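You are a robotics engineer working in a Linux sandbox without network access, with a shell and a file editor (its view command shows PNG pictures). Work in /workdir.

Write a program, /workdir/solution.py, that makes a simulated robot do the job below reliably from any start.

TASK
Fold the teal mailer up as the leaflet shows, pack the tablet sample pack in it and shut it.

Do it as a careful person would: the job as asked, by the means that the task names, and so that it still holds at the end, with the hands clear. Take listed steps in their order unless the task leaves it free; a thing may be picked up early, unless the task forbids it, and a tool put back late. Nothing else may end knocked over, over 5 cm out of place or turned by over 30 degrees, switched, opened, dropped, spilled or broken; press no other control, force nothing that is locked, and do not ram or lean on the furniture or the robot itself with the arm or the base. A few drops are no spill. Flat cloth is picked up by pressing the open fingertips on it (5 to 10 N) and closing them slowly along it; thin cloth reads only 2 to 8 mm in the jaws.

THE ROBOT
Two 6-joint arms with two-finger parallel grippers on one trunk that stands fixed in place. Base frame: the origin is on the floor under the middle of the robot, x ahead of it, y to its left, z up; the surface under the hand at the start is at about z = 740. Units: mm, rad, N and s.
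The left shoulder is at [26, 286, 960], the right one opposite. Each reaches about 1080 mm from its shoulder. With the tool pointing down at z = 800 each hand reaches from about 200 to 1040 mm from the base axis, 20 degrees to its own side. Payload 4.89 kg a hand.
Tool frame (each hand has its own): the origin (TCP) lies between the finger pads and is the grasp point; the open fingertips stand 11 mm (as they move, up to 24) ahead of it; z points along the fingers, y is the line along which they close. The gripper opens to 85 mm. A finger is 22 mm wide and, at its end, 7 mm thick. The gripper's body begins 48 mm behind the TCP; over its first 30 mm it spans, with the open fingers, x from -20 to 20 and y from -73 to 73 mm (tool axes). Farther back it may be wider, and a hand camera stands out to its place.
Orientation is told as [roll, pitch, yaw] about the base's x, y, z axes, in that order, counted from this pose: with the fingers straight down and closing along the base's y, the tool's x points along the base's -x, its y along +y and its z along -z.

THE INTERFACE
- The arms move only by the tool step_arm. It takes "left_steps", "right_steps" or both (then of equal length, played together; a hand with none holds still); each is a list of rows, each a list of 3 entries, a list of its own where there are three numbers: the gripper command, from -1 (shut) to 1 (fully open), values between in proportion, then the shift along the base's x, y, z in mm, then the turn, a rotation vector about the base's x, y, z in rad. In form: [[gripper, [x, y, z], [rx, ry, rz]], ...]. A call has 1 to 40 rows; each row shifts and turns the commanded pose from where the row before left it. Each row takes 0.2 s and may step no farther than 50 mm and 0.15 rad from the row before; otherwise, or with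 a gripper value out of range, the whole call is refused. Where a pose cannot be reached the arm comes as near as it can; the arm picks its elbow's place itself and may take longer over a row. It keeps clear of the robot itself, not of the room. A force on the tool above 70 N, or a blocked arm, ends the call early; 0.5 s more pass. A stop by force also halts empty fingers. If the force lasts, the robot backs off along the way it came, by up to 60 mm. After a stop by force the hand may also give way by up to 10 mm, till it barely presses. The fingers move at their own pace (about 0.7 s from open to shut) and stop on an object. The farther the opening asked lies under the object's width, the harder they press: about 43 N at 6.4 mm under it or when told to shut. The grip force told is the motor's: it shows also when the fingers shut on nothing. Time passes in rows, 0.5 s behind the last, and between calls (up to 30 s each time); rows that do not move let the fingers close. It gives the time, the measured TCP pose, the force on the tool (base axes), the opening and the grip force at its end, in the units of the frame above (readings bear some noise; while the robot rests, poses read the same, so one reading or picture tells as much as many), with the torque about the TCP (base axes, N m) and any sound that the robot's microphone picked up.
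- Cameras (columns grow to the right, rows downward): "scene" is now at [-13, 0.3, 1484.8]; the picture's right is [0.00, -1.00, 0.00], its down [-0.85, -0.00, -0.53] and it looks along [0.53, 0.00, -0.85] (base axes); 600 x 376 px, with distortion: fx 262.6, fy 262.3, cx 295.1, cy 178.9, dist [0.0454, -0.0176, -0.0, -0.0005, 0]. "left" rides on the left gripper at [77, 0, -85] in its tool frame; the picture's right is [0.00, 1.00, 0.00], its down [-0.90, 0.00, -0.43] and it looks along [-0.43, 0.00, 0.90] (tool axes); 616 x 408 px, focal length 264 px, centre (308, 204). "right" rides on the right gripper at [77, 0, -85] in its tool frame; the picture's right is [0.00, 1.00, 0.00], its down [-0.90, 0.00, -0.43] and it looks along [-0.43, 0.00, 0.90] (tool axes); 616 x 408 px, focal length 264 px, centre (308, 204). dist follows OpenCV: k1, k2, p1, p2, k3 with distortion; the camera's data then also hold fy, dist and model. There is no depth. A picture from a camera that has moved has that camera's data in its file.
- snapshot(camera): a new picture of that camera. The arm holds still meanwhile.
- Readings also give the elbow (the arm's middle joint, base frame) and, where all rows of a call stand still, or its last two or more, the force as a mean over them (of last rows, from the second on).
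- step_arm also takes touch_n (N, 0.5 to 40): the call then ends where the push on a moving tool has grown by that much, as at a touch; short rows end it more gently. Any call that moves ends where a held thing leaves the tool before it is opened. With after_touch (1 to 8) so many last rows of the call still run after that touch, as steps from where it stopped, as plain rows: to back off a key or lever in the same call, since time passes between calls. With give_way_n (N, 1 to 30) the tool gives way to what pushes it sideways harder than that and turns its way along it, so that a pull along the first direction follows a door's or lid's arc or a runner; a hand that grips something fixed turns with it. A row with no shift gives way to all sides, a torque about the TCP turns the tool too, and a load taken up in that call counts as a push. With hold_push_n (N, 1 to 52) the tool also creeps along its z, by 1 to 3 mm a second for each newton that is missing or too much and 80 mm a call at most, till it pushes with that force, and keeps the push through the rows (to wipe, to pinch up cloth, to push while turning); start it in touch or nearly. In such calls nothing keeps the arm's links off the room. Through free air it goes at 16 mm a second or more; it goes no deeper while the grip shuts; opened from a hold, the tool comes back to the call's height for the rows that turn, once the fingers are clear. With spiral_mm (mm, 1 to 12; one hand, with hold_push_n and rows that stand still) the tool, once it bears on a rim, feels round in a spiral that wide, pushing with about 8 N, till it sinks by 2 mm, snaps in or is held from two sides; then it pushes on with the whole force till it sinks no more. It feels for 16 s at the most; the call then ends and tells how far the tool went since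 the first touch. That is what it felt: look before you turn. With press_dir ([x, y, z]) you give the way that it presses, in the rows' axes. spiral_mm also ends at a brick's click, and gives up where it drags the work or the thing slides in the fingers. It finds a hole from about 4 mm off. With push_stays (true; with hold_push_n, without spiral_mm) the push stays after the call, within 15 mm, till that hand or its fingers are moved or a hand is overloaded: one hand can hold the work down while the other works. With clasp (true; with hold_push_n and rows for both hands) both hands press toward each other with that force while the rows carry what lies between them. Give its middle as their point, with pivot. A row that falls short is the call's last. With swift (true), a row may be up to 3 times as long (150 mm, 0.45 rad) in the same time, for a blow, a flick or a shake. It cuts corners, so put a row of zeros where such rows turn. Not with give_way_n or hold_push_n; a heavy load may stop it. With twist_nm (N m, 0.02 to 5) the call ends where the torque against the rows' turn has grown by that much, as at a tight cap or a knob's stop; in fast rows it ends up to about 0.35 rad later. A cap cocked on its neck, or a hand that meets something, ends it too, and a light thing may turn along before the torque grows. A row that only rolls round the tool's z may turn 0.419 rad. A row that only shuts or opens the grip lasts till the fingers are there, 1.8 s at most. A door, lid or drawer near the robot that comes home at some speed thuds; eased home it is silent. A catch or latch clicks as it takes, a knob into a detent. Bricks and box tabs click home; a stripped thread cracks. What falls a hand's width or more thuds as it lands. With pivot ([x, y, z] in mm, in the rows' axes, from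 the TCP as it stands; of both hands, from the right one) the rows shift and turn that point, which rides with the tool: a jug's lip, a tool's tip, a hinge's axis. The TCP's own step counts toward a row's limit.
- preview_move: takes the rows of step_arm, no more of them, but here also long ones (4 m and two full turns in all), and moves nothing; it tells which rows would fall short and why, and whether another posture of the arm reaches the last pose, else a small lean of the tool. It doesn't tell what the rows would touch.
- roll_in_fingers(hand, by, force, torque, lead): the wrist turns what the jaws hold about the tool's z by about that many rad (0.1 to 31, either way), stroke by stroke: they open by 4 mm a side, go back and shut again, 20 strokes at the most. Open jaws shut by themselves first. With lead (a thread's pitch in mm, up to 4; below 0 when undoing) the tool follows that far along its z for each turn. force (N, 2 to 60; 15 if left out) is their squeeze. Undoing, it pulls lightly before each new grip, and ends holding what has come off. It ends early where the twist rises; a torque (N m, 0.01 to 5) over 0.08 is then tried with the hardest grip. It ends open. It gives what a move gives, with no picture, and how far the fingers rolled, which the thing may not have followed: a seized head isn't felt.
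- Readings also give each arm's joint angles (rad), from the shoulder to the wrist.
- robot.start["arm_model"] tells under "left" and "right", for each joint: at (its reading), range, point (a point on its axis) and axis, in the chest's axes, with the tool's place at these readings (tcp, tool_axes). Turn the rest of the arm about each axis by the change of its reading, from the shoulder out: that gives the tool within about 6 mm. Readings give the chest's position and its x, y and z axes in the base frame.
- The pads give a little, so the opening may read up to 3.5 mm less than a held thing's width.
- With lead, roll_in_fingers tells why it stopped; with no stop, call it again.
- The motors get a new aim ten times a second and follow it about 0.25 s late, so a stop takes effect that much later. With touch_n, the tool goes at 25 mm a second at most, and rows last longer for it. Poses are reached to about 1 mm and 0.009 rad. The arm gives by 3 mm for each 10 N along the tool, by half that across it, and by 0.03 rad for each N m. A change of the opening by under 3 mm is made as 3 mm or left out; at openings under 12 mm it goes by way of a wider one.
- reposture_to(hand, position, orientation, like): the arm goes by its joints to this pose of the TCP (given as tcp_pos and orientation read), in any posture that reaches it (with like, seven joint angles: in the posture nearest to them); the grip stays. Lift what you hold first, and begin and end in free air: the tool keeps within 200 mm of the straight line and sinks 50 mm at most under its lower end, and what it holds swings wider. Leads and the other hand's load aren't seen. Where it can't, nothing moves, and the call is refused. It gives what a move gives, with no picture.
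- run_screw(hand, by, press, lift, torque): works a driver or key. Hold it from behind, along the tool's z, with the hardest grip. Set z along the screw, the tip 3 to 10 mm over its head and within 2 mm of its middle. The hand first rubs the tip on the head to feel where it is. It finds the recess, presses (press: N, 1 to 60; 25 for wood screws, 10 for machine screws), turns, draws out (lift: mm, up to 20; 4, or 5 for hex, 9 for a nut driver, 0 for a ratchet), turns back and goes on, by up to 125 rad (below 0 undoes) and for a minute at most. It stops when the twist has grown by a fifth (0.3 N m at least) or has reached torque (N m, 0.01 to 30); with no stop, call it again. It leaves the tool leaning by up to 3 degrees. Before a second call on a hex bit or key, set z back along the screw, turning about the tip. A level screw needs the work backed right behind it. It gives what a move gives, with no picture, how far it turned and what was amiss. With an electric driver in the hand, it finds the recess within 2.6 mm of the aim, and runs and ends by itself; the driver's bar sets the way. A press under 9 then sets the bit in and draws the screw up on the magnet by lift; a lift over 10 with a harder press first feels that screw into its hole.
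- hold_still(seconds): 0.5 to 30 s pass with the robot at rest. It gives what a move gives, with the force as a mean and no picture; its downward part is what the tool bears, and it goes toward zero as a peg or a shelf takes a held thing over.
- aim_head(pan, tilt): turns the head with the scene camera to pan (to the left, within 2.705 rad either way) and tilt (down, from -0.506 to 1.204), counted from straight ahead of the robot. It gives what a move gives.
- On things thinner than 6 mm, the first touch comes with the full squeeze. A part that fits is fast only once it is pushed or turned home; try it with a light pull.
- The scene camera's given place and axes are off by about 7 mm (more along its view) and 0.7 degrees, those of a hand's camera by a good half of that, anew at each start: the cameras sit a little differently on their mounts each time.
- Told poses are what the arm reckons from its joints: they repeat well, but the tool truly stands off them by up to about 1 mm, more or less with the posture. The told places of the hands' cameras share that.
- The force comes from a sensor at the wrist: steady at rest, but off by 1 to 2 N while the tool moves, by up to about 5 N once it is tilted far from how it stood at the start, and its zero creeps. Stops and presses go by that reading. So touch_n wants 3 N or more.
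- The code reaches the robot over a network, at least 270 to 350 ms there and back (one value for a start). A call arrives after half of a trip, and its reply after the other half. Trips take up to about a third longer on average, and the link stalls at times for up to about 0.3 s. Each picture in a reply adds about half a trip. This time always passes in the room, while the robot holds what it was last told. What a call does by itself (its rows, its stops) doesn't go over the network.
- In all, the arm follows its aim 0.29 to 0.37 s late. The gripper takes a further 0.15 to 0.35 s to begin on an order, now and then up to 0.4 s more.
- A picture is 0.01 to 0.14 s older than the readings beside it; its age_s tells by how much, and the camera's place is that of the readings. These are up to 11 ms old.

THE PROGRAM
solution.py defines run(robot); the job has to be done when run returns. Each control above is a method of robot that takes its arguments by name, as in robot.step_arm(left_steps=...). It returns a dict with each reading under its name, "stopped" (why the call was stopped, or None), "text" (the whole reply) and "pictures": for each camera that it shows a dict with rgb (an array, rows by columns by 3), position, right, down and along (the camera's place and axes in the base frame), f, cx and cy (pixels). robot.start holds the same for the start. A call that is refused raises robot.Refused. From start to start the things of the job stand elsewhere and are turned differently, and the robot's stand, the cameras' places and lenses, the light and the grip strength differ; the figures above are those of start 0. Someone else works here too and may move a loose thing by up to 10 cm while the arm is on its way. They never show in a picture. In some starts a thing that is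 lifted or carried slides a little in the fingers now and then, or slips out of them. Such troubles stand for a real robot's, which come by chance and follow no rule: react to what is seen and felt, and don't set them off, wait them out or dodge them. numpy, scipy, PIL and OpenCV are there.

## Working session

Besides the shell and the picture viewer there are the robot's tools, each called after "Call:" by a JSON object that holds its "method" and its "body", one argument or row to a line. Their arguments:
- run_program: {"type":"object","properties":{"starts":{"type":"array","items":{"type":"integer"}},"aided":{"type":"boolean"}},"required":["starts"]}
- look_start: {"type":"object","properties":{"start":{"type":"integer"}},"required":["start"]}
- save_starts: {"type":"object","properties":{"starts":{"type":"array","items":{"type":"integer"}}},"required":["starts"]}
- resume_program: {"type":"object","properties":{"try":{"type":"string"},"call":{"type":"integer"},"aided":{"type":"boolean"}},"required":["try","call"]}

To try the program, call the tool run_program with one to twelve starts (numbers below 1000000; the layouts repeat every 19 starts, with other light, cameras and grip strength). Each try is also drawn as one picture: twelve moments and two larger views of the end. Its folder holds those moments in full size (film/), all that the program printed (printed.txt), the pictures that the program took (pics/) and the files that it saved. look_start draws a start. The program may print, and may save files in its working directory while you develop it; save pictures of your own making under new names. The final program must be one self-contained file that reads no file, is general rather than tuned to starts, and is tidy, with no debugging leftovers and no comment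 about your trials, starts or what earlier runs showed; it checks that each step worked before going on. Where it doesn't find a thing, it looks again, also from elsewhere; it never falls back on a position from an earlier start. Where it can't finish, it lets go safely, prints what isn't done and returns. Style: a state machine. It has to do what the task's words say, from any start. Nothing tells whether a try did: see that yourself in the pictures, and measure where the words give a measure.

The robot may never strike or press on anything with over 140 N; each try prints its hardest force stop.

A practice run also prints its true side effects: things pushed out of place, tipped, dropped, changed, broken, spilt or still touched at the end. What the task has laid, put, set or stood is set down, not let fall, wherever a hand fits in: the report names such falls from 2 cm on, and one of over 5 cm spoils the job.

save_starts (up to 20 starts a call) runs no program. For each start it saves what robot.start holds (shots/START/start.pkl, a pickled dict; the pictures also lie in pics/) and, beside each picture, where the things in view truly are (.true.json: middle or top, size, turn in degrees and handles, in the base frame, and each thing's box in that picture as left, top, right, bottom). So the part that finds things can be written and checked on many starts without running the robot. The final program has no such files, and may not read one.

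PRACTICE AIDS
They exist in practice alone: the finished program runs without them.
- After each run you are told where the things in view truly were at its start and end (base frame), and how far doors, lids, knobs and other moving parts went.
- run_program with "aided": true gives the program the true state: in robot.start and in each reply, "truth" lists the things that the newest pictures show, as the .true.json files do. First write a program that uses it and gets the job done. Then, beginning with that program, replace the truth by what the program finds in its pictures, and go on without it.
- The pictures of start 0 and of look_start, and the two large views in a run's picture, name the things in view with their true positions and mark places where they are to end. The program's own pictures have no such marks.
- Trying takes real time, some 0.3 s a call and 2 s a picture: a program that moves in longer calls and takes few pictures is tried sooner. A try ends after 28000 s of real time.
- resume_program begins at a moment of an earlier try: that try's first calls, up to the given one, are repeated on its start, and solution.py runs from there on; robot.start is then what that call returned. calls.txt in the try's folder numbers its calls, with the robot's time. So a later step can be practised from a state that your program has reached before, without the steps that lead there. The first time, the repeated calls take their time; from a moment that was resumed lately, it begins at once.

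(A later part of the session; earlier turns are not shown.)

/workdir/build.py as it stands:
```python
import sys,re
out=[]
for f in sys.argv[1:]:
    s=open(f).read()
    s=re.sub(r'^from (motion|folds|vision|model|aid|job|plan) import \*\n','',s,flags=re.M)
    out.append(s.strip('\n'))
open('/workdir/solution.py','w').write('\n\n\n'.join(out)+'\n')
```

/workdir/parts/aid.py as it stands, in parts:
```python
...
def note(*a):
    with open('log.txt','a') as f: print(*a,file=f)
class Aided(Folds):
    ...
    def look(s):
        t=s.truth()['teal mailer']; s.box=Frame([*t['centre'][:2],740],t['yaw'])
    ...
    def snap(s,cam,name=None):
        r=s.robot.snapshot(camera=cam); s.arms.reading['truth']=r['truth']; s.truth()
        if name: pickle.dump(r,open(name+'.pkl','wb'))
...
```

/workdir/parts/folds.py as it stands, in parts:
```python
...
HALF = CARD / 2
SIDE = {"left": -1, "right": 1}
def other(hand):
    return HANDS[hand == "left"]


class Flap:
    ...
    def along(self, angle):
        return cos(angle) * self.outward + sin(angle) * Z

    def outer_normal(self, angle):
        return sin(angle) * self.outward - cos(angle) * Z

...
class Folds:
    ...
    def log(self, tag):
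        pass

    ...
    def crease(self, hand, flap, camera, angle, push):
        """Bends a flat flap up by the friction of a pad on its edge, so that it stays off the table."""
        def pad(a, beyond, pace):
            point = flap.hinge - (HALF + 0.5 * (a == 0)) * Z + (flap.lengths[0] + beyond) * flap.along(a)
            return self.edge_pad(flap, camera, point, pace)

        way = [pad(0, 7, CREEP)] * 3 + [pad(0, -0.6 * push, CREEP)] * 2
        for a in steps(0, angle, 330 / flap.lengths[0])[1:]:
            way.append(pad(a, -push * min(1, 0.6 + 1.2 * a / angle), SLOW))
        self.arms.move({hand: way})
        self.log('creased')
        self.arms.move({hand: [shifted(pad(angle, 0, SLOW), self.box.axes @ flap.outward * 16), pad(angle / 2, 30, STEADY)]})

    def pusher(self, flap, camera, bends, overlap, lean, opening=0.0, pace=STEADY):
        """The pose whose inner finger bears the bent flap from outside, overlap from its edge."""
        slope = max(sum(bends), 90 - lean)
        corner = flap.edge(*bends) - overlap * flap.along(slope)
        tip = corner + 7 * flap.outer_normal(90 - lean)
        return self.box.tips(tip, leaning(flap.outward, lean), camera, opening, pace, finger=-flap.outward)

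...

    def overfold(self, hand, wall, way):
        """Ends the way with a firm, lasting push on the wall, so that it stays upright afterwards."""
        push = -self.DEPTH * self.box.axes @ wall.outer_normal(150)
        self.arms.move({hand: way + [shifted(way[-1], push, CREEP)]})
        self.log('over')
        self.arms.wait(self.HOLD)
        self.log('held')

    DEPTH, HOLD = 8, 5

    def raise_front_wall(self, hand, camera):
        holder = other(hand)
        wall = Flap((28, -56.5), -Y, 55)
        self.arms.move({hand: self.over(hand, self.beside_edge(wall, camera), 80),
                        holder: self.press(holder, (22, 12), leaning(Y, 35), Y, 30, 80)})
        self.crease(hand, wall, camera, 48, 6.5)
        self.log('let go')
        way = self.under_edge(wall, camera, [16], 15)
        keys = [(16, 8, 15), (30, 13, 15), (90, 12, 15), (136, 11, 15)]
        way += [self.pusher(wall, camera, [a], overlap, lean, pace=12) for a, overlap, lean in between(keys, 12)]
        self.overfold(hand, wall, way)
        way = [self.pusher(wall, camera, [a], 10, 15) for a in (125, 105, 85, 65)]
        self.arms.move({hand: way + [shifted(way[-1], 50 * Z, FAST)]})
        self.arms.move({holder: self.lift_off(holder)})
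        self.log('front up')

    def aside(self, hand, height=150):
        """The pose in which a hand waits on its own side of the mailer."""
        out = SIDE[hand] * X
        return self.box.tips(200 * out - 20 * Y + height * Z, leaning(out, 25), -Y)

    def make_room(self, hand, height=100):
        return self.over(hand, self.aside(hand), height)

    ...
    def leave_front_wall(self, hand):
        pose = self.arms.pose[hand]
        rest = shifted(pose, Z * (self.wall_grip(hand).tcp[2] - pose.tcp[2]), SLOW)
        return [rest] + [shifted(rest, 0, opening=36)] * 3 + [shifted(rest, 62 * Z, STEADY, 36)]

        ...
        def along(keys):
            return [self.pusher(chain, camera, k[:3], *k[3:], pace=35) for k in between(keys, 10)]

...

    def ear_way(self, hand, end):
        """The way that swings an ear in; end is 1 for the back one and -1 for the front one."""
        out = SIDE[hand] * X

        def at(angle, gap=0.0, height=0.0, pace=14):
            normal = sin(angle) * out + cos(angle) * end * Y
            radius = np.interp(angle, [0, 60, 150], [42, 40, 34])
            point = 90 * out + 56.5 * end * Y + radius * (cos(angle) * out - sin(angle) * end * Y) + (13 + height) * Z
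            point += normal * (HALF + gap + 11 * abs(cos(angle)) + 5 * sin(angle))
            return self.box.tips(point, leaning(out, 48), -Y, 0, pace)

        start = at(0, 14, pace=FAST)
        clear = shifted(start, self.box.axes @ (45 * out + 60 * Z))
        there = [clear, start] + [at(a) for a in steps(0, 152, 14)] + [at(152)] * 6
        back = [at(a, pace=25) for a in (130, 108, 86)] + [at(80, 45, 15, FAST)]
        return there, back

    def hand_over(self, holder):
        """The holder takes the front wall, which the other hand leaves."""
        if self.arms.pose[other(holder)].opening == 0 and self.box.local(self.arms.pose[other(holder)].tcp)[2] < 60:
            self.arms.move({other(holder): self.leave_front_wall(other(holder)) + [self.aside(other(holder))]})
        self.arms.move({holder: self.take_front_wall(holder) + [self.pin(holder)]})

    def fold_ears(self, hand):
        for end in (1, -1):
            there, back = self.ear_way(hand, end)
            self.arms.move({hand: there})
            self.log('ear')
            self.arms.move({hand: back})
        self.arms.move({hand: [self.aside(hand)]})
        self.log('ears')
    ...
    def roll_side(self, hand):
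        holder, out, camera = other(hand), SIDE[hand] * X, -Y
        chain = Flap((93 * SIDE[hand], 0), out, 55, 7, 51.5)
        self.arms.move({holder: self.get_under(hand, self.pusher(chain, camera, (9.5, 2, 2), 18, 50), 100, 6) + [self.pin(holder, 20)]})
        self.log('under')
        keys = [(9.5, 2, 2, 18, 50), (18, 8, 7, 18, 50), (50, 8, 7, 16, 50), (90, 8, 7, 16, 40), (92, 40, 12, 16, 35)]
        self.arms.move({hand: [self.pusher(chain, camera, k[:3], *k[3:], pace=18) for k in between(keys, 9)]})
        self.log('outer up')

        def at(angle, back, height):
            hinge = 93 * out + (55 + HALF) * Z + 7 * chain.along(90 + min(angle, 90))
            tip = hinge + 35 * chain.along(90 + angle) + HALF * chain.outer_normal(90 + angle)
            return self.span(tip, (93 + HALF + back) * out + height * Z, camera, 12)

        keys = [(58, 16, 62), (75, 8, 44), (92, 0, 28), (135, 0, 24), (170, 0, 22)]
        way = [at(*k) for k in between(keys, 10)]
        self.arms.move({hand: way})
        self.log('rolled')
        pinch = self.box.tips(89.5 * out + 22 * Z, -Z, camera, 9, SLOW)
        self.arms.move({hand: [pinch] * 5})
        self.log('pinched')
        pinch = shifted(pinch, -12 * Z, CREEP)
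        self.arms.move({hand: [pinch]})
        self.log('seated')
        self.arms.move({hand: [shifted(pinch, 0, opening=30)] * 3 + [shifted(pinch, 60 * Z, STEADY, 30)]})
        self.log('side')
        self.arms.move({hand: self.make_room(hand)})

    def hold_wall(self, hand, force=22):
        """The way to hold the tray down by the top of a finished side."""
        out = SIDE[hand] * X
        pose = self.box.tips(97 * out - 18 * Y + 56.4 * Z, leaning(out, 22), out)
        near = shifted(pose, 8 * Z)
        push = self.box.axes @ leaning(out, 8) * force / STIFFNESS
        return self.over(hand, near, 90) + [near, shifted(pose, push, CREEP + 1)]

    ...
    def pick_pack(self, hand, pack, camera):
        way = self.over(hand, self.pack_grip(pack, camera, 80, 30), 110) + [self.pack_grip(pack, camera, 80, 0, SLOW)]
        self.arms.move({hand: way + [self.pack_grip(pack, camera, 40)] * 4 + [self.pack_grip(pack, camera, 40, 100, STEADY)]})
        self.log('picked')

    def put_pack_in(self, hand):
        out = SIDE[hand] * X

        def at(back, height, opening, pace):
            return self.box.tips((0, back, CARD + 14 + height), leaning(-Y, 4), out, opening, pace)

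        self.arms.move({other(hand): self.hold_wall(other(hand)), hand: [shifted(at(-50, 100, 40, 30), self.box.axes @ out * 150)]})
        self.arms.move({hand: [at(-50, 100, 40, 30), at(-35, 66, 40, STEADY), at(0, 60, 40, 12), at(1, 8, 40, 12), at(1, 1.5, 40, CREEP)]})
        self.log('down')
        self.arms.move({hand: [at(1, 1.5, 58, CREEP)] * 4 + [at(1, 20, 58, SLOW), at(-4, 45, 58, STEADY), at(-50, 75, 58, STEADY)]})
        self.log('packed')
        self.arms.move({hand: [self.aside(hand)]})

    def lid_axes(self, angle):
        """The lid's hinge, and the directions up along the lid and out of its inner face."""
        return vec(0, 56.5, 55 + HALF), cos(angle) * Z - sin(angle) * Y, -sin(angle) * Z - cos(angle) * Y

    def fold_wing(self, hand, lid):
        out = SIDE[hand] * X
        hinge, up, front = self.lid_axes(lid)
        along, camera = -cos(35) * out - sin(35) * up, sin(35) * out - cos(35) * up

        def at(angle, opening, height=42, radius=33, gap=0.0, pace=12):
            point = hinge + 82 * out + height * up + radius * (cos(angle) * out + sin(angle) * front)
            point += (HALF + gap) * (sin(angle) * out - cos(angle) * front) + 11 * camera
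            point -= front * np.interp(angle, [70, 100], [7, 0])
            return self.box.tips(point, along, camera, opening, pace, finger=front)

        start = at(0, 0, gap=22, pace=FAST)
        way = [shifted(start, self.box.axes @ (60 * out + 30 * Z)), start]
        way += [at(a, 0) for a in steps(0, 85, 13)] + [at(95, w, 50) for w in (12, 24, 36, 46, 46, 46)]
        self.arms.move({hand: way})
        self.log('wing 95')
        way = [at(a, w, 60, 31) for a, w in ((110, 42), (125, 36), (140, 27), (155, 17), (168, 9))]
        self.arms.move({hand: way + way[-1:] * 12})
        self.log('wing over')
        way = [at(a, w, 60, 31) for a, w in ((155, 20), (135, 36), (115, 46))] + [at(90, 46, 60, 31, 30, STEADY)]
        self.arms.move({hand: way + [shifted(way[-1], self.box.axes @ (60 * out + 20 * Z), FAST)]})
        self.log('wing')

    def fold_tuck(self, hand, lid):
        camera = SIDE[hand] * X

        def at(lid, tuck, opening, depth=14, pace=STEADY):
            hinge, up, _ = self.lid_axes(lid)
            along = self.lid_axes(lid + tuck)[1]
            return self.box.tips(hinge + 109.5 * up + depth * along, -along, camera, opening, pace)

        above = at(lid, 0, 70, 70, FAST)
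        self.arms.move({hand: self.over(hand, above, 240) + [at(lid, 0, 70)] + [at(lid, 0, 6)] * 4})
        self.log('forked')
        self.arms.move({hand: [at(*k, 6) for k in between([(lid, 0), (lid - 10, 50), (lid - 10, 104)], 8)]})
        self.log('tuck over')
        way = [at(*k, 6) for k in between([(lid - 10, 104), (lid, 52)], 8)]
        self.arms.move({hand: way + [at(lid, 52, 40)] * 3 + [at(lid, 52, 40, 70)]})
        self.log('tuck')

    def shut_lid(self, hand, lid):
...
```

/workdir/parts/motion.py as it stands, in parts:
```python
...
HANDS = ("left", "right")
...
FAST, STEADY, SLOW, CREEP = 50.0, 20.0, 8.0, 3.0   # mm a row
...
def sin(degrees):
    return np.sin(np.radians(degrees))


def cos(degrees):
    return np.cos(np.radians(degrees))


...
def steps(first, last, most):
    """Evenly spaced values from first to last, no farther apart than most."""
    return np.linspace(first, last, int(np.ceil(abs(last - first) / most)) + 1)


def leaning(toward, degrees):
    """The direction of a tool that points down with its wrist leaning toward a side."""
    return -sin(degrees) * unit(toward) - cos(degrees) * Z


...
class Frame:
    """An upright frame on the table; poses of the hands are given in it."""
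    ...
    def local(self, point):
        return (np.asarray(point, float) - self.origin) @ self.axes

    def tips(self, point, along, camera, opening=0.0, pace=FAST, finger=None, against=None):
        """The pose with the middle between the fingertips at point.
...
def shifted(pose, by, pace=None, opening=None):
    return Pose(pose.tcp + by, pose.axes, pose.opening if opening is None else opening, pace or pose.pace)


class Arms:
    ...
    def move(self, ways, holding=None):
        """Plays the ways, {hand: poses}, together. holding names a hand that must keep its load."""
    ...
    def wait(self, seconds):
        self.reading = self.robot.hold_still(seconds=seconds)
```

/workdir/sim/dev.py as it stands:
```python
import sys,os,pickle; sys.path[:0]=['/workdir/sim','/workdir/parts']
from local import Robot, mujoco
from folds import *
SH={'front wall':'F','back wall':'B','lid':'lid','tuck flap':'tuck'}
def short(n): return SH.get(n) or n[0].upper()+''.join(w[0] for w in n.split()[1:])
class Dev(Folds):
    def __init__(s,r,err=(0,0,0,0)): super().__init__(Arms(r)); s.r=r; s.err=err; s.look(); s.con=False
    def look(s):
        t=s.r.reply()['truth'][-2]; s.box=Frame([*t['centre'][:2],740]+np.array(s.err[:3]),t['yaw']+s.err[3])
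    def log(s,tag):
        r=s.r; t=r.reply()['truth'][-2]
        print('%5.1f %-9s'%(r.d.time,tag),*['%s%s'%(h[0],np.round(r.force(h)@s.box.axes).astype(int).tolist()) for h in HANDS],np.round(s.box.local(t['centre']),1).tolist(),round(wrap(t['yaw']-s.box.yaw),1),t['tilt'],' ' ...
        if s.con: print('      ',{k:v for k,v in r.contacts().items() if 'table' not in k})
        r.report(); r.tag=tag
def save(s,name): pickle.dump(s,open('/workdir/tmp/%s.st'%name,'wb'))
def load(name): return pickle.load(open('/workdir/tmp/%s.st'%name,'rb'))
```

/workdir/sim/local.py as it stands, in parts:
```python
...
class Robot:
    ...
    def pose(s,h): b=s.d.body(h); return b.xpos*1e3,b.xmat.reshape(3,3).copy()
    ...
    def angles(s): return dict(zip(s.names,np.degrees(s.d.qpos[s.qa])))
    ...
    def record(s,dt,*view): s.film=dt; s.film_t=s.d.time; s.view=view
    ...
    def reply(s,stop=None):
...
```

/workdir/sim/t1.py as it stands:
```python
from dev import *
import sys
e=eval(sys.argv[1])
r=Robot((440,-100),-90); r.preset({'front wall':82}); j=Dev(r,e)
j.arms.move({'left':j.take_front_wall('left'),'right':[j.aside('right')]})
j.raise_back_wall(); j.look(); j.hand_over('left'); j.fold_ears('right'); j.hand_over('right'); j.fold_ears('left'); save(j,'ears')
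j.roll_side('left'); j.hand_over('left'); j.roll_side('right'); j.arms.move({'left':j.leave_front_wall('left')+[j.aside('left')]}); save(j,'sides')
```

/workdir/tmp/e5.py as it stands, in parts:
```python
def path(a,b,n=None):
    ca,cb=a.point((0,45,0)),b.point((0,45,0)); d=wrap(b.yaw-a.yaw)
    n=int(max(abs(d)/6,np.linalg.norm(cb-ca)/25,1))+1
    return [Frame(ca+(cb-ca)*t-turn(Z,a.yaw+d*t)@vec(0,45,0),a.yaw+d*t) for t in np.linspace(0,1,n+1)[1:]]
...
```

```bash
cd /workdir && head -3 runs/022_start0/log.txt | cut -c1-150; head -3 runs/022_start57/log.txt | cut -c1-150; head -4 runs/022_start0/calls.txt; sed -n 22,28p runs/022_start19/calls.txt; cat runs/022_start0/printed.txt | head; python - <<'E'
s=open('parts/folds.py').read()
a=s.index('    def ear_way'); b=s.index('    def hand_over')
s=s[:a]+'''    def ear_way(self, hand, end):
        """The way that swings an ear in; end is 1 for the back one and -1 for the front one."""
        out = SIDE[hand] * X

        def at(angle, gap=0.0, height=None, pace=14):
            normal = sin(angle) * out + cos(angle) * end * Y
            radius = np.interp(angle, [0, 60, 150], [42, 40, 34])
            height = np.interp(angle, [60, 150], [26, 12]) if height is None else height
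            point = 90 * out + 56.5 * end * Y + radius * (cos(angle) * out - sin(angle) * end * Y) + height * Z
            point += normal * (HALF + gap + 11 * abs(cos(angle)) + 5 * abs(sin(angle)))
            return self.box.tips(point, leaning(out, 48), -Y, 0, pace)

        start = at(-22, 12, pace=FAST)
        clear = shifted(start, self.box.axes @ (45 * out + 60 * Z))
        there = [clear, start] + [at(a) for a in steps(-22, 152, 14)] + [at(152)] * 6
        back = [at(a, 0, 12, 25) for a in (130, 108, 86)] + [at(80, 45, 28, FAST)]
        return there, back

    def right_back_wall(self, hand):
        """Pushes the back wall upright again, so that its ears stay below the sides' tops."""
        out = SIDE[hand] * X

        def at(beside, behind, pace):
            return self.box.tips((76 + beside) * out + (56.5 + HALF + 11 + behind) * Y + 34 * Z, leaning(out, 58), -Y, 0, pace)

        self.arms.move({hand: [at(70, 22, FAST), at(0, 20, STEADY), at(0, -2, SLOW)] + [at(0, -2, SLOW)] * 12})
        self.log('nudged')
        self.arms.move({hand: [at(0, 20, SLOW), at(70, 22, FAST)]})

'''+s[b:]
s=s.replace('''        def at(angle, back, height):
            hinge = 93 * out + (55 + HALF) * Z + 7 * chain.along(90 + min(angle, 90))
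            tip = hinge + 35 * chain.along(90 + angle) + HALF * chain.outer_normal(90 + angle)''','''        def at(angle, radius, back, height):
            hinge = 93 * out + (55 + HALF) * Z + 7 * chain.along(90 + min(angle, 90))
            tip = hinge + radius * chain.along(90 + angle) + HALF * chain.outer_normal(90 + angle)''')
s=s.replace("keys = [(58, 16, 62), (75, 8, 44), (92, 0, 28), (135, 0, 24), (170, 0, 22)]","keys = [(58, 28, 16, 58), (75, 20, 10, 46), (95, 18, 2, 38), (115, 20, 0, 32), (140, 28, 0, 26), (170, 34, 0, 22)]")
s=s.replace('''        self.arms.move({hand: way})
        self.log('rolled')''','''        self.arms.move({hand: way[:6]})
        self.log('rolling')
        self.arms.move({hand: way[6:]})
        self.log('rolled')''')
open('parts/folds.py','w').write(s)
s=open('sim/t1.py').read()
s=s.replace("j.fold_ears('left'); save","j.fold_ears('left'); j.right_back_wall('left'); save")
open('sim/t1.py','w').write(s)
E
cd sim; python t1.py "(0,0,0,0)" 2>&1 | cut -c1-200 | tail -28
```

```text
6 30
  6.7 picked    l[0, 0, 0] e0 w41 r[0, 0, 0] e0 w85 [0, 0, 1] 0 0 
 24.6 creased   l[-6, 0, 32] e14 w0 r[3, -14, 7] e4 w42 [1, 2, 1] 0 0 F=43
18 5
  5.2 picked    l[0, 0, -1] e0 w52 r[0, 0, 0] e0 w85 [0, 0, 1] 0 0 
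 23.6 creased   l[-4, 1, 26] e12 w0 r[0, -14, 6] e3 w44 [1, 3, 1] 0 0 F=41
1 5.5 s step_arm
2 6.7 s step_arm
3 12.2 s step_arm
4 12.5 s snapshot
22 95.1 s step_arm
23 96.7 s step_arm
24 101.1 s step_arm
25 101.4 s snapshot
26 107.4 s step_arm
27 113.3 s step_arm
28 115.4 s step_arm
   ! right joint3 margin 6.6
 66.4 ears      l[3, -1, 18] r[0, 0, 0] [0.6, -0.3, 1.4] 0.2 0.1 F=90 B=82 Rfe=88 Rbe=87
 81.9 ear       l[-1, -1, 0] r[1, 0, 18] [0.5, -0.1, 1.3] 0.1 0.1 F=90 B=80 Rfe=88 Rbe=87 Lbe=148
 89.3 ear       l[-1, 1, 0] r[0, 0, 17] [0.5, 0.1, 1.4] 0.0 0.1 F=90 B=81 Rfe=88 Rbe=87 Lfe=151 Lbe=86
 92.3 ears      l[0, 0, 0] r[0, 0, 17] [0.3, 0.1, 1.4] 0.0 0.1 F=90 B=81 Rfe=88 Rbe=87 Lfe=88 Lbe=86
 97.6 nudged    l[-1, 3, 1] r[0, 0, 17] [0.1, 0.0, 2.2] 0.0 0.9 F=91 B=91 lid=1 Rfe=88 Rbe=87 Lfe=88 Lbe=86 Llw=3
   ! l driver | left lid wing -0.0; l coupler | left lid wing 2.1; l follower | left lid wing -0.1
102.8 tilted    l[0, 0, 0] r[0, 0, 0] [1.0, 0.0, 12.4] 0.1 5.9 F=90 B=83 Rfe=88 Rbe=87 Row=5 Lfe=88 Lbe=86
   ! l follower | left lid wing -0.0; l driver | left lid wing 0.7
104.7 under     l[0, 0, 0] r[0, 0, 22] [0.3, 0.1, 1.3] 0.0 0.1 F=90 B=83 Rfe=88 Rbe=87 Lfe=88 Lbe=86 Low=8 Lwt=4 Liw=4
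108.6 outer up  l[-4, 0, 2] r[0, 1, 20] [0.3, 0.5, 1.3] -0.2 0.1 F=90 B=83 Rfe=88 Rbe=87 Lfe=90 Lbe=92 Low=91 Lwt=39 Liw=14
110.7 rolling   l[-2, 0, 7] r[-1, 1, 20] [-0.0, 0.6, 1.3] -0.2 0.1 F=90 B=84 Rfe=88 Rbe=87 Lfe=90 Lbe=90 Low=87 Lwt=90 Liw=10
112.8 rolled    l[1, 0, 5] r[-1, 1, 20] [-0.0, 0.4, 1.3] -0.2 0.1 F=90 B=88 Rfe=88 Rbe=87 Lfe=90 Lbe=90 Low=90 Lwt=112 Liw=54
   [click left]
114.5 pinched   l[0, 0, 3] r[-1, 0, 20] [-0.0, 0.3, 1.3] -0.1 0.1 F=90 B=85 Rfe=88 Rbe=87 Lfe=90 Lbe=90 Low=90 Lwt=90 Liw=90
116.2 seated    l[0, 0, 4] r[-1, 1, 20] [-0.0, 0.4, 1.3] -0.2 0.1 F=90 B=85 Rfe=88 Rbe=87 Lfe=90 Lbe=90 Low=90 Lwt=90 Liw=90
   ! l link | left outer wall 1.8; l link | left inner wall 1.6
118.3 side      l[0, 0, 0] r[0, 1, 20] [0.1, 0.4, 1.3] -0.1 0.1 F=90 B=85 Rfe=88 Rbe=87 Lfe=90 Lbe=90 Low=90 Lwt=90 Liw=90
133.1 tilted    l[0, 0, 0] r[0, 0, 0] [-0.5, -0.1, 11.5] 0.0 5.9 F=89 B=85 Rfe=88 Rbe=87 Lfe=90 Lbe=90 Low=90 Lwt=90 Liw=90
135.0 under     l[-1, 0, 22] r[0, 0, 0] [-0.0, 0.1, 1.3] 0.0 0.2 F=90 B=85 Rfe=88 Rbe=87 Row=7 Rwt=4 Riw=4 Lfe=90 Lbe=90 Low=90 Lwt=90 Liw=90
138.9 outer up  l[-1, 1, 20] r[4, 0, 2] [-0.1, 0.5, 1.3] 0.4 0.1 F=90 B=85 Rfe=90 Rbe=93 Row=91 Rwt=40 Riw=13 Lfe=90 Lbe=90 Low=90 Lwt=90 Liw=90
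141.0 rolling   l[0, 1, 20] r[2, 0, 7] [0.2, 0.6, 1.2] 0.4 0.1 F=90 B=85 Rfe=90 Rbe=89 Row=87 Rwt=89 Riw=10 Lfe=90 Lbe=90 Low=90 Lwt=90 Liw=90
143.1 rolled    l[0, 0, 20] r[-1, 0, 6] [0.3, 0.4, 1.3] 0.4 0.1 F=90 B=88 Rfe=90 Rbe=90 Row=90 Rwt=112 Riw=54 Lfe=90 Lbe=90 Low=90 Lwt=90 Liw=90
   [click right]
144.8 pinched   l[0, 0, 20] r[1, -1, 4] [0.2, 0.3, 1.3] 0.3 0.1 F=90 B=86 Rfe=90 Rbe=90 Row=90 Rwt=90 Riw=90 Lfe=90 Lbe=90 Low=90 Lwt=90 Liw=90
146.5 seated    l[0, 0, 20] r[1, 0, 4] [0.2, 0.3, 1.3] 0.3 0.1 F=90 B=85 Rfe=90 Rbe=90 Row=90 Rwt=90 Riw=90 Lfe=90 Lbe=90 Low=90 Lwt=90 Liw=90
   ! r link | right inner wall 1.5; r link | right outer wall 1.8
148.6 side      l[0, 0, 20] r[0, 0, 0] [0.2, 0.4, 1.3] 0.3 0.1 F=90 B=85 Rfe=90 Rbe=90 Row=90 Rwt=90 Riw=90 Lfe=90 Lbe=90 Low=90 Lwt=90 Liw=90
```

```bash
cd /workdir && python - <<'E'
s=open('parts/folds.py').read()
s=s.replace("(56.5 + HALF + 11 + behind) * Y + 34 * Z, leaning(out, 58), -Y, 0, pace)","(56.5 + HALF + 11 + behind) * Y + 34 * Z, leaning(out + 0.3 * Y, 58), -Y, 0, pace)")
s=s.replace("[at(0, 20, SLOW), at(70, 22, FAST)]","[at(0, 20, SLOW), at(110, 22, FAST)]").replace("[at(70, 22, FAST), at(0, 20, STEADY)","[at(110, 22, FAST), at(0, 20, STEADY)")
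open('parts/folds.py','w').write(s)
import pickle,sys
sys.path.insert(0,'parts')
st=pickle.load(open('runs/022_start19/states.pkl','rb')); print(sorted(st))
E
cat > tmp/e6.py <<'E'
def run(robot):
    j=Aided(robot); a=j.arms
    for h in HANDS: a.pose[h]=shifted(a.pose[h],0,opening=0.0)
    try:
        j.hand_over('left'); j.look(); j.fold_ears('right'); j.hand_over('right'); j.look(); j.fold_ears('left')
        j.right_back_wall('left'); j.log('righted')
        j.roll_side('left'); j.hand_over('left'); j.snap('right'); j.look(); j.roll_side('right')
        a.move({'left':j.leave_front_wall('left')+[j.aside('left')]})
        j.snap('scene','sides_scene'); j.snap('left','sides_left'); j.snap('right','sides_right'); j.log('end')
    except Trouble as e: note('TROUBLE',e); j.log('trouble')
E
python build.py parts/motion.py parts/folds.py parts/aid.py tmp/e6.py
```

```text
[5.3, 23.7, 25.9, 31.6, 37.5, 41.7, 52.2, 54.5, 58.3, 66.7, 70.4, 79.3, 86.3, 92.2, 95.1, 113.3, 121.4, 125.3, 142.1, 150.1, 153.9, 158.1, 160.3, 164.6, 169.6, 171.7, 176.1, 179.0, 196.5, 198.8, 203.1, 208.1, 210.2, 213.8, 217.4, 224.9]
```

Call:
{"method": "resume_program", "body": {
  "try": "022_start19",
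  "call": 25,
  "aided": true
}}

```text
start 19: the program ran to its end; ended at 240 s after 42 calls; force stops 0; side effects: none; picture: runs/023_start19/film.png
truly, at the start (base frame, mm): teal mailer middle [462.0, -131.0, 741.0], turned -58.0 degrees; tablet sample pack middle [451.0, 106.0, 754.0], turned -131.0 degrees; teal mailer inside top [465.0, -129.0, 743.0], turned -58.0 degrees; teal mailer left lid wing middle [549.0, 45.0, 741.0], turned to 0.0 degrees (shut 90.0, open 0.0); teal mailer left back ear middle [470.0, 10.0, 741.0], turned to 0.0 degrees (shut 90.0, open 0.0); teal mailer lid middle [602.0, -42.0, 741.0], turned to -0.0 degrees (shut 90.0, open 0.0); teal mailer tuck flap middle [669.0, 0.0, 741.0], turned to -0.0 degrees (shut 90.0, open 0.0); teal mailer back wall middle [533.0, -86.0, 741.0], turned to -0.0 degrees (shut 90.0, open 0.0); teal mailer left wall top middle [381.0, -3.0, 741.0], turned to 0.0 degrees (shut 90.0, open 0.0); teal mailer left inner wall middle [364.0, 23.0, 741.0], turned to 0.0 degrees (shut 90.0, open 0.0); teal mailer left outer wall middle [397.0, -29.0, 741.0], turned to -0.0 degrees (shut 90.0, open 0.0); teal mailer right inner wall middle [559.0, -285.0, 741.0], turned to 0.0 degrees (shut 90.0, open 0.0); teal mailer right wall top middle [543.0, -260.0, 741.0], turned to 0.0 degrees (shut 90.0, open 0.0); teal mailer right outer wall middle [526.0, -234.0, 741.0], turned to -0.0 degrees (shut 90.0, open 0.0); teal mailer right front ear middle [453.0, -272.0, 741.0], turned to -0.0 degrees (shut 90.0, open 0.0); teal mailer right back ear middle [593.0, -184.0, 741.0], turned to 0.0 degrees (shut 90.0, open 0.0)
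truly, at the end (base frame, mm): teal mailer middle [432.0, -123.0, 741.0], turned -90.0 degrees; tablet sample pack middle [660.0, 150.0, 754.0], turned 180.0 degrees; teal mailer inside top [436.0, -123.0, 743.0], turned -90.0 degrees; teal mailer left wall top middle [432.0, 6.0, 786.0], turned to 40.9 degrees (shut 90.0, open 0.0); teal mailer left inner wall middle [432.0, -17.0, 803.0], turned to 61.9 degrees (shut 90.0, open 0.0); teal mailer right wall top middle [432.0, -252.0, 788.0], turned to 37.5 degrees (shut 90.0, open 0.0); teal mailer left lid wing middle [504.0, -21.0, 852.0], turned to 0.7 degrees (shut 90.0, open 0.0); teal mailer right inner wall middle [432.0, -227.0, 803.0], turned to 66.2 degrees (shut 90.0, open 0.0); teal mailer right lid wing middle [504.0, -225.0, 852.0], turned to 0.0 degrees (shut 90.0, open 0.0); teal mailer left outer wall middle [432.0, -12.0, 762.0], turned to 48.6 degrees (shut 90.0, open 0.0); teal mailer right outer wall middle [432.0, -234.0, 763.0], turned to 50.7 degrees (shut 90.0, open 0.0); teal mailer left front ear middle [397.0, -30.0, 770.0], turned to 81.5 degrees (shut 90.0, open 0.0); teal mailer right front ear middle [397.0, -217.0, 770.0], turned to 82.3 degrees (shut 90.0, open 0.0); teal mailer left back ear middle [468.0, -29.0, 771.0], turned to 79.7 degrees (shut 90.0, open 0.0); teal mailer right back ear middle [468.0, -218.0, 771.0], turned to 80.1 degrees (shut 90.0, open 0.0); teal mailer tuck flap middle [514.0, -123.0, 928.0], turned to 0.9 degrees (shut 90.0, open 0.0)
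truly, parts that move: teal mailer left lid wing turns from 90 (shut) to 0 (open) degrees: 0 at the start, 0 to 0.8 on the way, 0.7 at the end; teal mailer left back ear turns from 90 (shut) to 0 (open) degrees: 0 at the start, -20.2 to 146.7 on the way, 79.7 at the end; teal mailer lid turns from 90 (shut) to 0 (open) degrees: -0 at the start, -0.1 to 11 on the way, 0.4 at the end; teal mailer tuck flap turns from 90 (shut) to 0 (open) degrees: -0 at the start, -0 to 1 on the way, 0.9 at the end; teal mailer back wall turns from 90 (shut) to 0 (open) degrees: -0 at the start, -0 to 145.1 on the way, 82.1 at the end; teal mailer left wall top turns from 90 (shut) to 0 (open) degrees: 0 at the start, -0.6 to 76.7 on the way, 40.9 at the end; teal mailer left inner wall turns from 90 (shut) to 0 (open) degrees: 0 at the start, 0 to 107.9 on the way, 61.9 at the end; teal mailer left outer wall turns from 90 (shut) to 0 (open) degrees: -0 at the start, -0 to 90.5 on the way, 48.6 at the end
```

```bash
cd /workdir; cat runs/023_start19/log.txt | cut -c1-220
```

```text
113.5 ear       l[-2, -2, 17] e6 w3 r[1, 0, 1] e1 w0 [0, 0, 2] 0 0 B=81 F=90 Lbe=-7 Lfe=-5 Rbe=146 Rfe=-5
121.8 ear       l[-2, -2, 15] e6 w3 r[1, 1, 1] e1 w0 [0, 0, 2] 0 0 B=80 F=90 Lbe=-7 Lfe=-5 Rbe=80 Rfe=151
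126.6 ears      l[-2, -2, 17] e6 w3 r[0, 0, 0] e1 w0 [0, 0, 2] 0 0 B=80 F=90 Lbe=-7 Lfe=-5 Rbe=80 Rfe=82
143.6 ear       l[3, -1, 0] e1 w0 r[1, -2, 16] e6 w3 [0, 0, 1] 0 0 B=84 F=90 Lbe=147 Lfe=-5 Rbe=80 Rfe=82
151.8 ear       l[3, 0, -1] e1 w0 r[2, 0, 15] e6 w3 [0, 0, 2] 0 0 B=82 F=90 Lbe=80 Lfe=150 Rbe=79 Rfe=82
155.9 ears      l[2, -1, -1] e1 w0 r[-2, 0, 16] e5 w3 [0, 0, 2] 0 0 B=82 F=90 Lbe=80 Lfe=82 Rbe=79 Rfe=82
162.2 nudged    l[4, 1, 0] e1 w0 r[-1, 0, 15] e5 w3 [0, 0, 2] 0 0 B=92 F=90 Lbe=80 Lfe=82 Rbe=79 Rfe=82
164.5 righted   l[4, -1, -1] e1 w0 r[0, -1, 16] e5 w3 [0, 0, 2] 0 0 B=84 F=90 Lbe=80 Lfe=82 Rbe=79 Rfe=82
169.4 tilted    l[3, 0, -1] e1 w0 r[0, 0, 0] e1 w3 [1, -1, 13] 0 6 B=83 F=89 Lbe=80 Lfe=82 Rbe=79 Rfe=82 Row=5
171.7 under     l[3, 0, -2] e1 w0 r[2, -3, 21] e7 w3 [0, -1, 2] 0 0 B=82 F=91 Lbe=80 Lfe=82 Liw=4 Low=9 Lwt=5 Rbe=79 Rfe=82
175.9 outer up  l[1, 0, 1] e2 w0 r[3, -3, 21] e7 w3 [0, -1, 1] 0 0 B=80 F=90 Lbe=91 Lfe=90 Liw=13 Low=90 Lwt=42 Rbe=79 Rfe=82
178.4 rolling   l[3, 0, 8] e2 w35 r[2, -2, 20] e7 w3 [0, -1, 1] 0 0 B=80 F=90 Lbe=93 Lfe=89 Liw=26 Low=85 Lwt=77 Rbe=79 Rfe=82
183.3 rolled    l[-3, 0, 0] e1 w16 r[6, -5, 21] e7 w3 [0, -1, 2] 0 0 B=82 F=90 Lbe=89 Lfe=90 Liw=96 Low=89 Lwt=74 Rbe=79 Rfe=82
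185.5 pinched   l[2, 0, 3] e2 w13 r[5, -5, 21] e6 w3 [0, 0, 1] 0 0 B=82 F=90 Lbe=90 Lfe=90 Liw=103 Low=89 Lwt=71 Rbe=79 Rfe=82
187.6 seated    l[-2, 1, 11] e5 w11 r[4, -5, 21] e6 w3 [0, 0, 1] 0 0 B=82 F=90 Lbe=90 Lfe=90 Liw=108 Low=90 Lwt=70 Rbe=79 Rfe=82
191.6 side      l[0, 0, 0] e0 w30 r[3, -4, 20] e6 w3 [-1, 0, 2] 0 0 B=82 F=90 Lbe=81 Lfe=87 Liw=62 Low=51 Lwt=41 Rbe=79 Rfe=82
209.2 tilted    l[0, 0, 0] e1 w3 r[0, 0, 0] e1 w0 [-3, 0, 12] 0 6 B=80 F=89 Lbe=80 Lfe=86 Liw=62 Low=49 Lwt=41 Rbe=79 Rfe=82
211.4 under     l[-6, -3, 19] e9 w3 r[1, 1, 0] e1 w0 [-2, 0, 2] 0 0 B=80 F=90 Lbe=80 Lfe=86 Liw=62 Low=49 Lwt=41 Rbe=79 Rfe=82 Riw=5 Row=10 Rwt=5
215.8 outer up  l[-4, -2, 20] e9 w3 r[2, 1, 2] e0 w0 [-1, 1, 2] 0 0 B=78 F=90 Lbe=80 Lfe=86 Liw=62 Low=49 Lwt=41 Rbe=92 Rfe=90 Riw=13 Row=90 Rwt=42
218.4 rolling   l[-4, -1, 18] e9 w3 r[-1, -1, 8] e2 w34 [-1, 1, 1] 0 0 B=79 F=90 Lbe=80 Lfe=86 Liw=62 Low=49 Lwt=41 Rbe=93 Rfe=89 Riw=36 Row=86 Rwt=70
221.6 rolled    l[-3, -1, 16] e9 w3 r[-1, 0, 6] e1 w17 [-1, 1, 1] 0 0 B=80 F=90 Lbe=80 Lfe=86 Liw=62 Low=49 Lwt=41 Rbe=89 Rfe=90 Riw=104 Row=89 Rwt=63
223.7 pinched   l[-3, -1, 16] e9 w3 r[-2, 1, 1] e1 w11 [-1, 1, 1] 0 0 B=81 F=90 Lbe=80 Lfe=86 Liw=62 Low=49 Lwt=41 Rbe=90 Rfe=90 Riw=112 Row=90 Rwt=65
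227.4 seated    l[-2, -4, 19] e8 w3 r[0, 1, 2] e1 w9 [-1, 1, 1] 0 0 B=82 F=90 Lbe=80 Lfe=86 Liw=62 Low=49 Lwt=41 Rbe=90 Rfe=90 Riw=114 Row=90 Rwt=65
230.5 side      l[-1, -2, 19] e8 w3 r[0, 0, 0] e1 w30 [-1, 1, 2] 0 0 B=82 F=90 Lbe=80 Lfe=86 Liw=62 Low=49 Lwt=41 Rbe=82 Rfe=87 Riw=68 Row=57 Rwt=39
238.3 end       l[2, 0, -1] e1 w0 r[0, 0, 0] e1 w0 [-2, 0, 1] 0 0 B=82 F=84 Lbe=80 Lfe=82 Liw=62 Low=49 Lwt=41 Rbe=80 Rfe=82 Riw=66 Row=51 Rwt=38
```

```bash
cd /workdir && python - <<'E'
s=open('parts/folds.py').read()
s=s.replace('''    def overfold(self, hand, wall, way):
        """Ends the way with a firm, lasting push on the wall, so that it stays upright afterwards."""
        push = -self.DEPTH * self.box.axes @ wall.outer_normal(150)
        self.arms.move({hand: way + [shifted(way[-1], push, CREEP)]})
        self.log('over')
        self.arms.wait(self.HOLD)
        self.log('held')

    DEPTH, HOLD = 8, 5
''','''    def overfold(self, hand, wall, way, depth, seconds):
        """Ends the way with a firm, lasting push on the wall, so that it stays upright afterwards."""
        push = -depth * self.box.axes @ wall.outer_normal(150)
        self.arms.move({hand: way + [shifted(way[-1], push, CREEP)]})
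        self.log('over')
        self.arms.wait(seconds)
        self.log('held')

    DEPTH, NUDGE = 24, False
''')
s=s.replace("self.overfold(hand, wall, way)\n        way = [self.pusher(wall, camera, [a], 10, 15)","self.overfold(hand, wall, way, 12, 5)\n        way = [self.pusher(wall, camera, [a], 10, 15)")
s=s.replace("self.overfold(hand, wall, way)\n","self.overfold(hand, wall, way, self.DEPTH, 8)\n")
s=s.replace('''        start = at(-22, 12, pace=FAST)''','''        first = -36 if end > 0 else -12
        start = at(first, 12, pace=FAST)''').replace("steps(-22, 152, 14)] + [at(152)] * 6","steps(first, 154, 14)] + [at(154)] * 16")
a=s.index('    def fold_wing'); b=s.index('    def fold_tuck')
s=s[:a]+'''    def fold_wing(self, hand, lid):
        """Swings a wing in with the shut fingertips, low down, where the lid bears it."""
        out = SIDE[hand] * X
        hinge, up, front = self.lid_axes(lid)

        def at(angle, gap=0.0, pace=10):
            radius = np.interp(angle, [0, 90, 170], [25, 31, 30])
            normal = sin(angle) * out - cos(angle) * front
            point = hinge + 82 * out + 40 * up + radius * (cos(angle) * out + sin(angle) * front)
            point += normal * (HALF + gap + 11 * abs(cos(angle)) + 3 * sin(angle))
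            point += front * np.interp(angle, [0, 25, 90, 130], [0, 7, 0, -3])
            return self.box.tips(point, leaning(out, 62), -Y, 0, pace)

        start = at(0, 22, FAST)
        way = [shifted(start, self.box.axes @ (70 * out + 40 * Z)), start]
        self.arms.move({hand: way + [at(a) for a in steps(0, 90, 13)]})
        self.log('wing 90')
        self.arms.move({hand: [at(a) for a in steps(90, self.WING, 13)] + [at(self.WING)] * 20})
        self.log('wing over')
        way = [at(a, 0, 20) for a in (150, 125, 100)] + [at(90, 40, FAST)]
        self.arms.move({hand: way + [self.aside(hand)]})
        self.log('wing')

    WING = 168

'''+s[b:]
s=s.replace("{other(hand): self.hold_wall(other(hand)), hand: [shifted(at(-50, 100, 40, 30), self.box.axes @ out * 150)]}","{other(hand): self.hold_wall(other(hand)), hand: [shifted(at(-50, 100, 40, 30), self.box.axes @ out * 150)]}")
open('parts/folds.py','w').write(s)
s=open('sim/t1.py').read()
s=s.replace(" j.right_back_wall('left');","")
open('sim/t1.py','w').write(s)
E
cat > sim/t3.py <<'E'
from dev import *
j=load('sides'); r=j.r; j.look()
t=r.reply()['truth'][-1]
j.pick_pack('left',Frame([*t['centre'][:2],740],t['yaw']),-X); j.put_pack_in('left'); print(j.box.local(r.reply()['truth'][-1]['centre']))
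lid=lambda: r.angles()['lid']+r.angles()['back wall']-90
j.arms.move({'right':j.make_room('right')})
for h in HANDS:
    j.hand_over(other(h)); j.fold_wing(h,lid())
j.arms.move({'left':j.leave_front_wall('left')+[j.aside('left')]})
save(j,'wings')
E
cat > sim/t4.py <<'E'
from dev import *
j=load('wings'); r=j.r; j.look(); r.record(1.6,-10,15,600,(0,0,90))
lid=lambda: r.angles()['lid']+r.angles()['back wall']-90
j.arms.move({'right':j.hold_wall('right')})
j.fold_tuck('left',lid()); save(j,'tuck'); j.shut_lid('left',lid())
r.frames=[cv2.resize(f,(280,210),interpolation=cv2.INTER_AREA) for f in r.frames[2:]]; r.save(cols=6)
E
cd sim; python t1.py "(0,0,0,0)" 2>&1 | cut -c1-200 | sed -n '5,16p;$p';  python t3.py 2>&1 | sed 's/ R[fb]e=[0-9]*//g;s/ L[fb]e=[0-9]*//g;s/ [LR]\(ow\|wt\|iw\)=90//g' | cut -c1-260
```

```text
 34.4 over      l[0, 0, 36] r[0, 8, 18] [-6.5, 2.0, 1.3] -0.3 0.0 F=77 B=157 lid=-3 Rbe=-23 Lbe=-23 Lwt=-1 Liw=1
 42.4 held      l[-1, 1, 36] r[0, 9, 17] [-6.8, 2.1, 1.3] -0.3 0.0 F=77 B=158 lid=-3 Rbe=-23 Lbe=-23 Lwt=-1 Liw=1
 45.1 back up   l[0, 0, 36] r[0, 0, 0] [-6.7, 1.7, 1.4] -0.3 0.0 F=79 B=99 Rbe=-6 Lbe=-6 Lwt=-1 Liw=1
 62.6 ear       l[-34, -31, 25] r[45, 49, 23] [-14.0, -14.5, 3.9] 0.5 1.6 F=94 B=106 Rbe=28 Row=-7 Rwt=6 Lbe=-5 Low=2
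   ! l L4 | tuck flap -7.9; l body | tuck flap -0.1; l driver | lid 2.1
 71.8 ear       l[13, -6, 41] r[0, 1, 0] [0.9, -2.3, 1.3] 1.8 0.2 F=91 B=94 Rfe=155 Rbe=14 Lbe=-6
   ! l L4 | tuck flap -3.9; right joint3 margin 7.6
 74.8 ears      l[12, -6, 41] r[0, 0, 0] [0.7, -2.3, 1.3] 1.7 0.2 F=91 B=93 Rfe=93 Rbe=14 Lbe=-6
 92.5 ear       l[-1, -1, 0] r[1, -2, 18] [0.8, -1.0, 1.3] 0.5 0.1 F=90 B=86 Rfe=93 Rbe=14 Lbe=154
   ! l body | left lid wing -0.0
101.7 ear       l[0, 1, 0] r[0, 0, 16] [1.2, -0.2, 1.4] 0.1 0.1 F=90 B=91 Rfe=93 Rbe=14 Lfe=152 Lbe=93
104.7 ears      l[0, 0, 0] r[0, 0, 16] [1.1, -0.1, 1.4] 0.1 0.1 F=90 B=91 Rfe=93 Rbe=14 Lfe=91 Lbe=93
   ! r L4 | tuck flap 13.3
164.9 picked    l[0, 0, -1] r[0, 0, 0] [0.0, 0.0, 1.4] 0.0 0.0 F=85 B=91 Rwt=24 Riw=2
173.7 down      l[0, 0, -1] r[0, 1, 1] [-0.0, 0.1, 1.4] 0.0 0.0 F=86 B=87 Rwt=24 Riw=2
   ! l driver | tuck flap 0.9; l coupler | tuck flap -0.0; l coupler | lid -0.0; l driver | lid 1.0
177.0 packed    l[0, 0, 0] r[0, 0, 1] [0.0, 0.0, 1.4] 0.0 0.0 F=86 B=91 Rwt=24 Riw=2
   ! l follower | lid 2.2; l driver | lid 1.1; l coupler | lid -0.0; l coupler | tuck flap 2.2
[-2.44345599e-03  6.99995735e-01  1.68000000e+01]
193.0 wing 90   l[-3, 1, 0] r[2, -1, 18] [-0.1, -1.0, 1.3] 0.7 0.1 F=90 B=91 lid=4 Rwt=24 Riw=2 Llw=89
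199.1 wing over l[-2, -1, 0] r[1, 2, 18] [0.8, 1.1, 1.3] -0.7 0.1 F=90 B=84 lid=-4 Rwt=24 Riw=2 Llw=145
201.6 wing      l[0, 0, 0] r[0, 1, 18] [0.6, 1.1, 1.3] -0.7 0.1 F=90 B=91 Rwt=24 Riw=2 Llw=88
215.7 wing 90   l[-3, -1, 18] r[3, 1, 0] [-0.1, -1.2, 1.7] -0.9 0.5 F=91 B=91 lid=4 Rlw=89 Rwt=24 Riw=2 Llw=88
221.8 wing over l[-2, 1, 18] r[2, -1, 0] [-1.3, 1.1, 1.3] 0.7 0.1 F=90 B=84 lid=-4 Rlw=145 Rwt=25 Riw=2 Llw=88
224.3 wing      l[-1, 1, 18] r[0, 0, 0] [-1.1, 1.1, 1.3] 0.7 0.1 F=90 B=91 Rlw=87 Rwt=25 Riw=2 Llw=88
```

```bash
cd /workdir && python - <<'E'
s=open('parts/folds.py').read()
s=s.replace("height = np.interp(angle, [60, 150], [26, 12]) if height is None else height","height = np.interp(angle, [-30, 90, 150], [12, 20, 12]) if height is None else height")
s=s.replace("[0, 25, 90, 130], [0, 7, 0, -3]","[0, 25, 90, 168], [0, 7, 0, -9]")
s=s.replace("DEPTH, NUDGE = 24, False","DEPTH = 22")
open('parts/folds.py','w').write(s)
s=open('sim/t1.py').read()
s=s.replace("j=Dev(r,e)","j=Dev(r,e); j.DEPTH=18").replace("j.fold_ears('left');","j.fold_ears('left'); j.right_back_wall('left');")
open('sim/t1.py','w').write(s)
E
cd sim; F='s/ R[fb]e=[0-9]*//g;s/ L[fb]e=[0-9]*//g;s/ [LR]\(ow\|wt\|iw\)=90//g'; python t1.py "(0,0,0,0)" 2>&1 | cut -c1-200 | sed -n '7,18p;$p';  python t3.py 2>&1 | sed "$F" | cut -c1-260; python t4.py 2>&1 | sed "$F" | cut -c1-260
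```

```text
 44.5 back up   l[0, 0, 36] r[0, 0, 0] [-6.5, 1.9, 1.4] -0.3 0.0 F=83 B=93 Rbe=-2 Lbe=-2 Lwt=-1 Liw=1
 62.2 ear       l[-1, -2, 18] r[0, -1, 0] [0.2, -1.1, 1.3] -0.6 0.1 F=90 B=85 Rbe=155 Lbe=-2
   ! r body | right lid wing 0.0
 71.4 ear       l[0, 0, 16] r[0, 1, 0] [-0.5, -0.0, 1.4] 0.0 0.1 F=90 B=91 Rfe=153 Rbe=92 Lbe=-2
   ! right joint3 margin 7.4
 74.4 ears      l[1, 0, 16] r[0, 0, 0] [-0.3, -0.0, 1.4] 0.0 0.1 F=90 B=91 Rfe=91 Rbe=92 Lbe=-2
 92.3 ear       l[-1, -1, 0] r[0, 0, 18] [-0.2, -0.1, 1.3] 0.1 0.1 F=90 B=86 Rfe=91 Rbe=92 Lbe=152
   ! l body | left lid wing 0.0
101.5 ear       l[0, 1, 0] r[0, 0, 16] [-0.1, 0.1, 1.4] 0.0 0.1 F=90 B=91 Rfe=91 Rbe=92 Lfe=153 Lbe=91
104.5 ears      l[0, 0, 0] r[0, 0, 17] [-0.2, 0.1, 1.4] 0.0 0.1 F=90 B=91 Rfe=91 Rbe=92 Lfe=92 Lbe=91
110.4 nudged    l[0, 3, 0] r[0, 0, 16] [-0.3, -0.0, 1.4] 0.0 0.1 F=90 B=91 Rfe=91 Rbe=92 Lfe=92 Lbe=91
115.8 tilted    l[0, 0, 0] r[0, 0, 0] [0.6, 0.0, 12.5] 0.1 5.9 F=90 B=91 Rfe=91 Rbe=92 Row=4 Lfe=92 Lbe=91
   ! r L4 | tuck flap 15.8
172.9 picked    l[0, 0, -1] r[0, 0, 0] [0.0, 0.0, 1.4] 0.0 0.0 F=85 B=91
181.7 down      l[0, 0, -1] r[2, 0, 25] [0.0, 0.0, 1.3] 0.0 0.1 F=85 B=87
   ! l driver | tuck flap 0.9; l coupler | tuck flap -0.0; l coupler | lid -0.0; l driver | lid 1.0
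185.0 packed    l[0, 0, 0] r[1, 0, 25] [-0.1, -0.0, 1.3] 0.0 0.1 F=85 B=87
   ! l follower | lid 2.3; l driver | lid 1.2; l coupler | lid -0.0
[-0.2027913  0.799297  16.7      ]
201.0 wing 90   l[-3, 1, 0] r[2, -1, 18] [-0.2, -0.9, 1.6] 0.7 0.5 F=91 B=91 lid=4 Llw=89
   ! l follower | left lid wing 1.4
207.1 wing over l[-2, -2, 0] r[1, 2, 18] [0.9, 1.4, 1.3] -0.9 0.1 F=90 B=84 lid=-5 Llw=153
209.6 wing      l[0, 0, 0] r[0, 1, 18] [0.7, 1.2, 1.3] -0.9 0.1 F=90 B=91 Llw=93
223.7 wing 90   l[-2, -1, 18] r[3, 1, 0] [-0.1, -1.2, 1.8] -0.8 0.6 F=91 B=91 lid=4 Rlw=89 Llw=93
229.8 wing over l[-1, 2, 18] r[2, -2, 0] [-1.5, 1.3, 1.3] 0.9 0.1 F=90 B=84 lid=-5 Rlw=152 Llw=93
232.3 wing      l[0, 1, 18] r[0, 0, 0] [-1.3, 1.2, 1.3] 0.9 0.1 F=90 B=91 Rlw=92 Llw=93
246.0 forked    l[0, 0, 0] r[1, 0, 26] [-0.2, 0.0, 1.3] 0.0 0.1 F=85 B=91 Rlw=92 Llw=93
249.7 tuck over l[0, -1, 3] r[1, 0, 26] [-0.3, -0.1, 1.2] 0.0 0.1 F=85 B=85 lid=2 tuck=97 Rlw=92 Llw=93
   ! l L1 | front wall -15.5; l L1 | left front ear -0.4; l L1 | left outer wall 4.5; l L1 | left wall top 4.5; l L1 | left inner wall 4.7; l L2 | front wall -13.5; l L2 | left front ear 4.2; l L2 | left outer wall 8.3; l L2 | left wall top 10.1; l L2 | left i
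253.2 tuck      l[0, 0, 0] r[1, 0, 26] [-0.4, 0.0, 1.3] 0.0 0.1 F=85 B=91 tuck=53 Rlw=92 Llw=93
   ! l L1 | table -6.6; l L1 | base 4.0; l L1 | front wall -15.5; l L1 | left front ear -0.4; l L1 | left outer wall 4.6; l L1 | left wall top 4.6; l L1 | left inner wall 4.7; l L2 | table -4.6; l L2 | base 6.1; l L2 | front wall -13.5; l L2 | left front ear 4
259.3 cornered  l[0, -1, 4] r[1, 0, 26] [-0.5, 0.0, 1.2] 0.0 0.1 F=85 B=91 lid=8 tuck=112 Rlw=92 Llw=93
262.0 entered   l[1, -3, 3] r[2, 1, 26] [0.1, 0.2, 1.2] 0.0 0.1 F=85 B=91 lid=69 tuck=113 Rlw=92 Llw=93
265.5 down      l[0, 0, 2] r[1, 1, 26] [-0.1, 0.3, 1.3] 0.0 0.1 F=85 B=91 lid=91 tuck=88 Rlw=92 Llw=93
272.2 shut      l[0, 0, 0] r[1, 0, 26] [-0.3, 0.2, 1.3] 0.0 0.1 F=85 B=91 lid=53 tuck=67 Rlw=92 Llw=93
```

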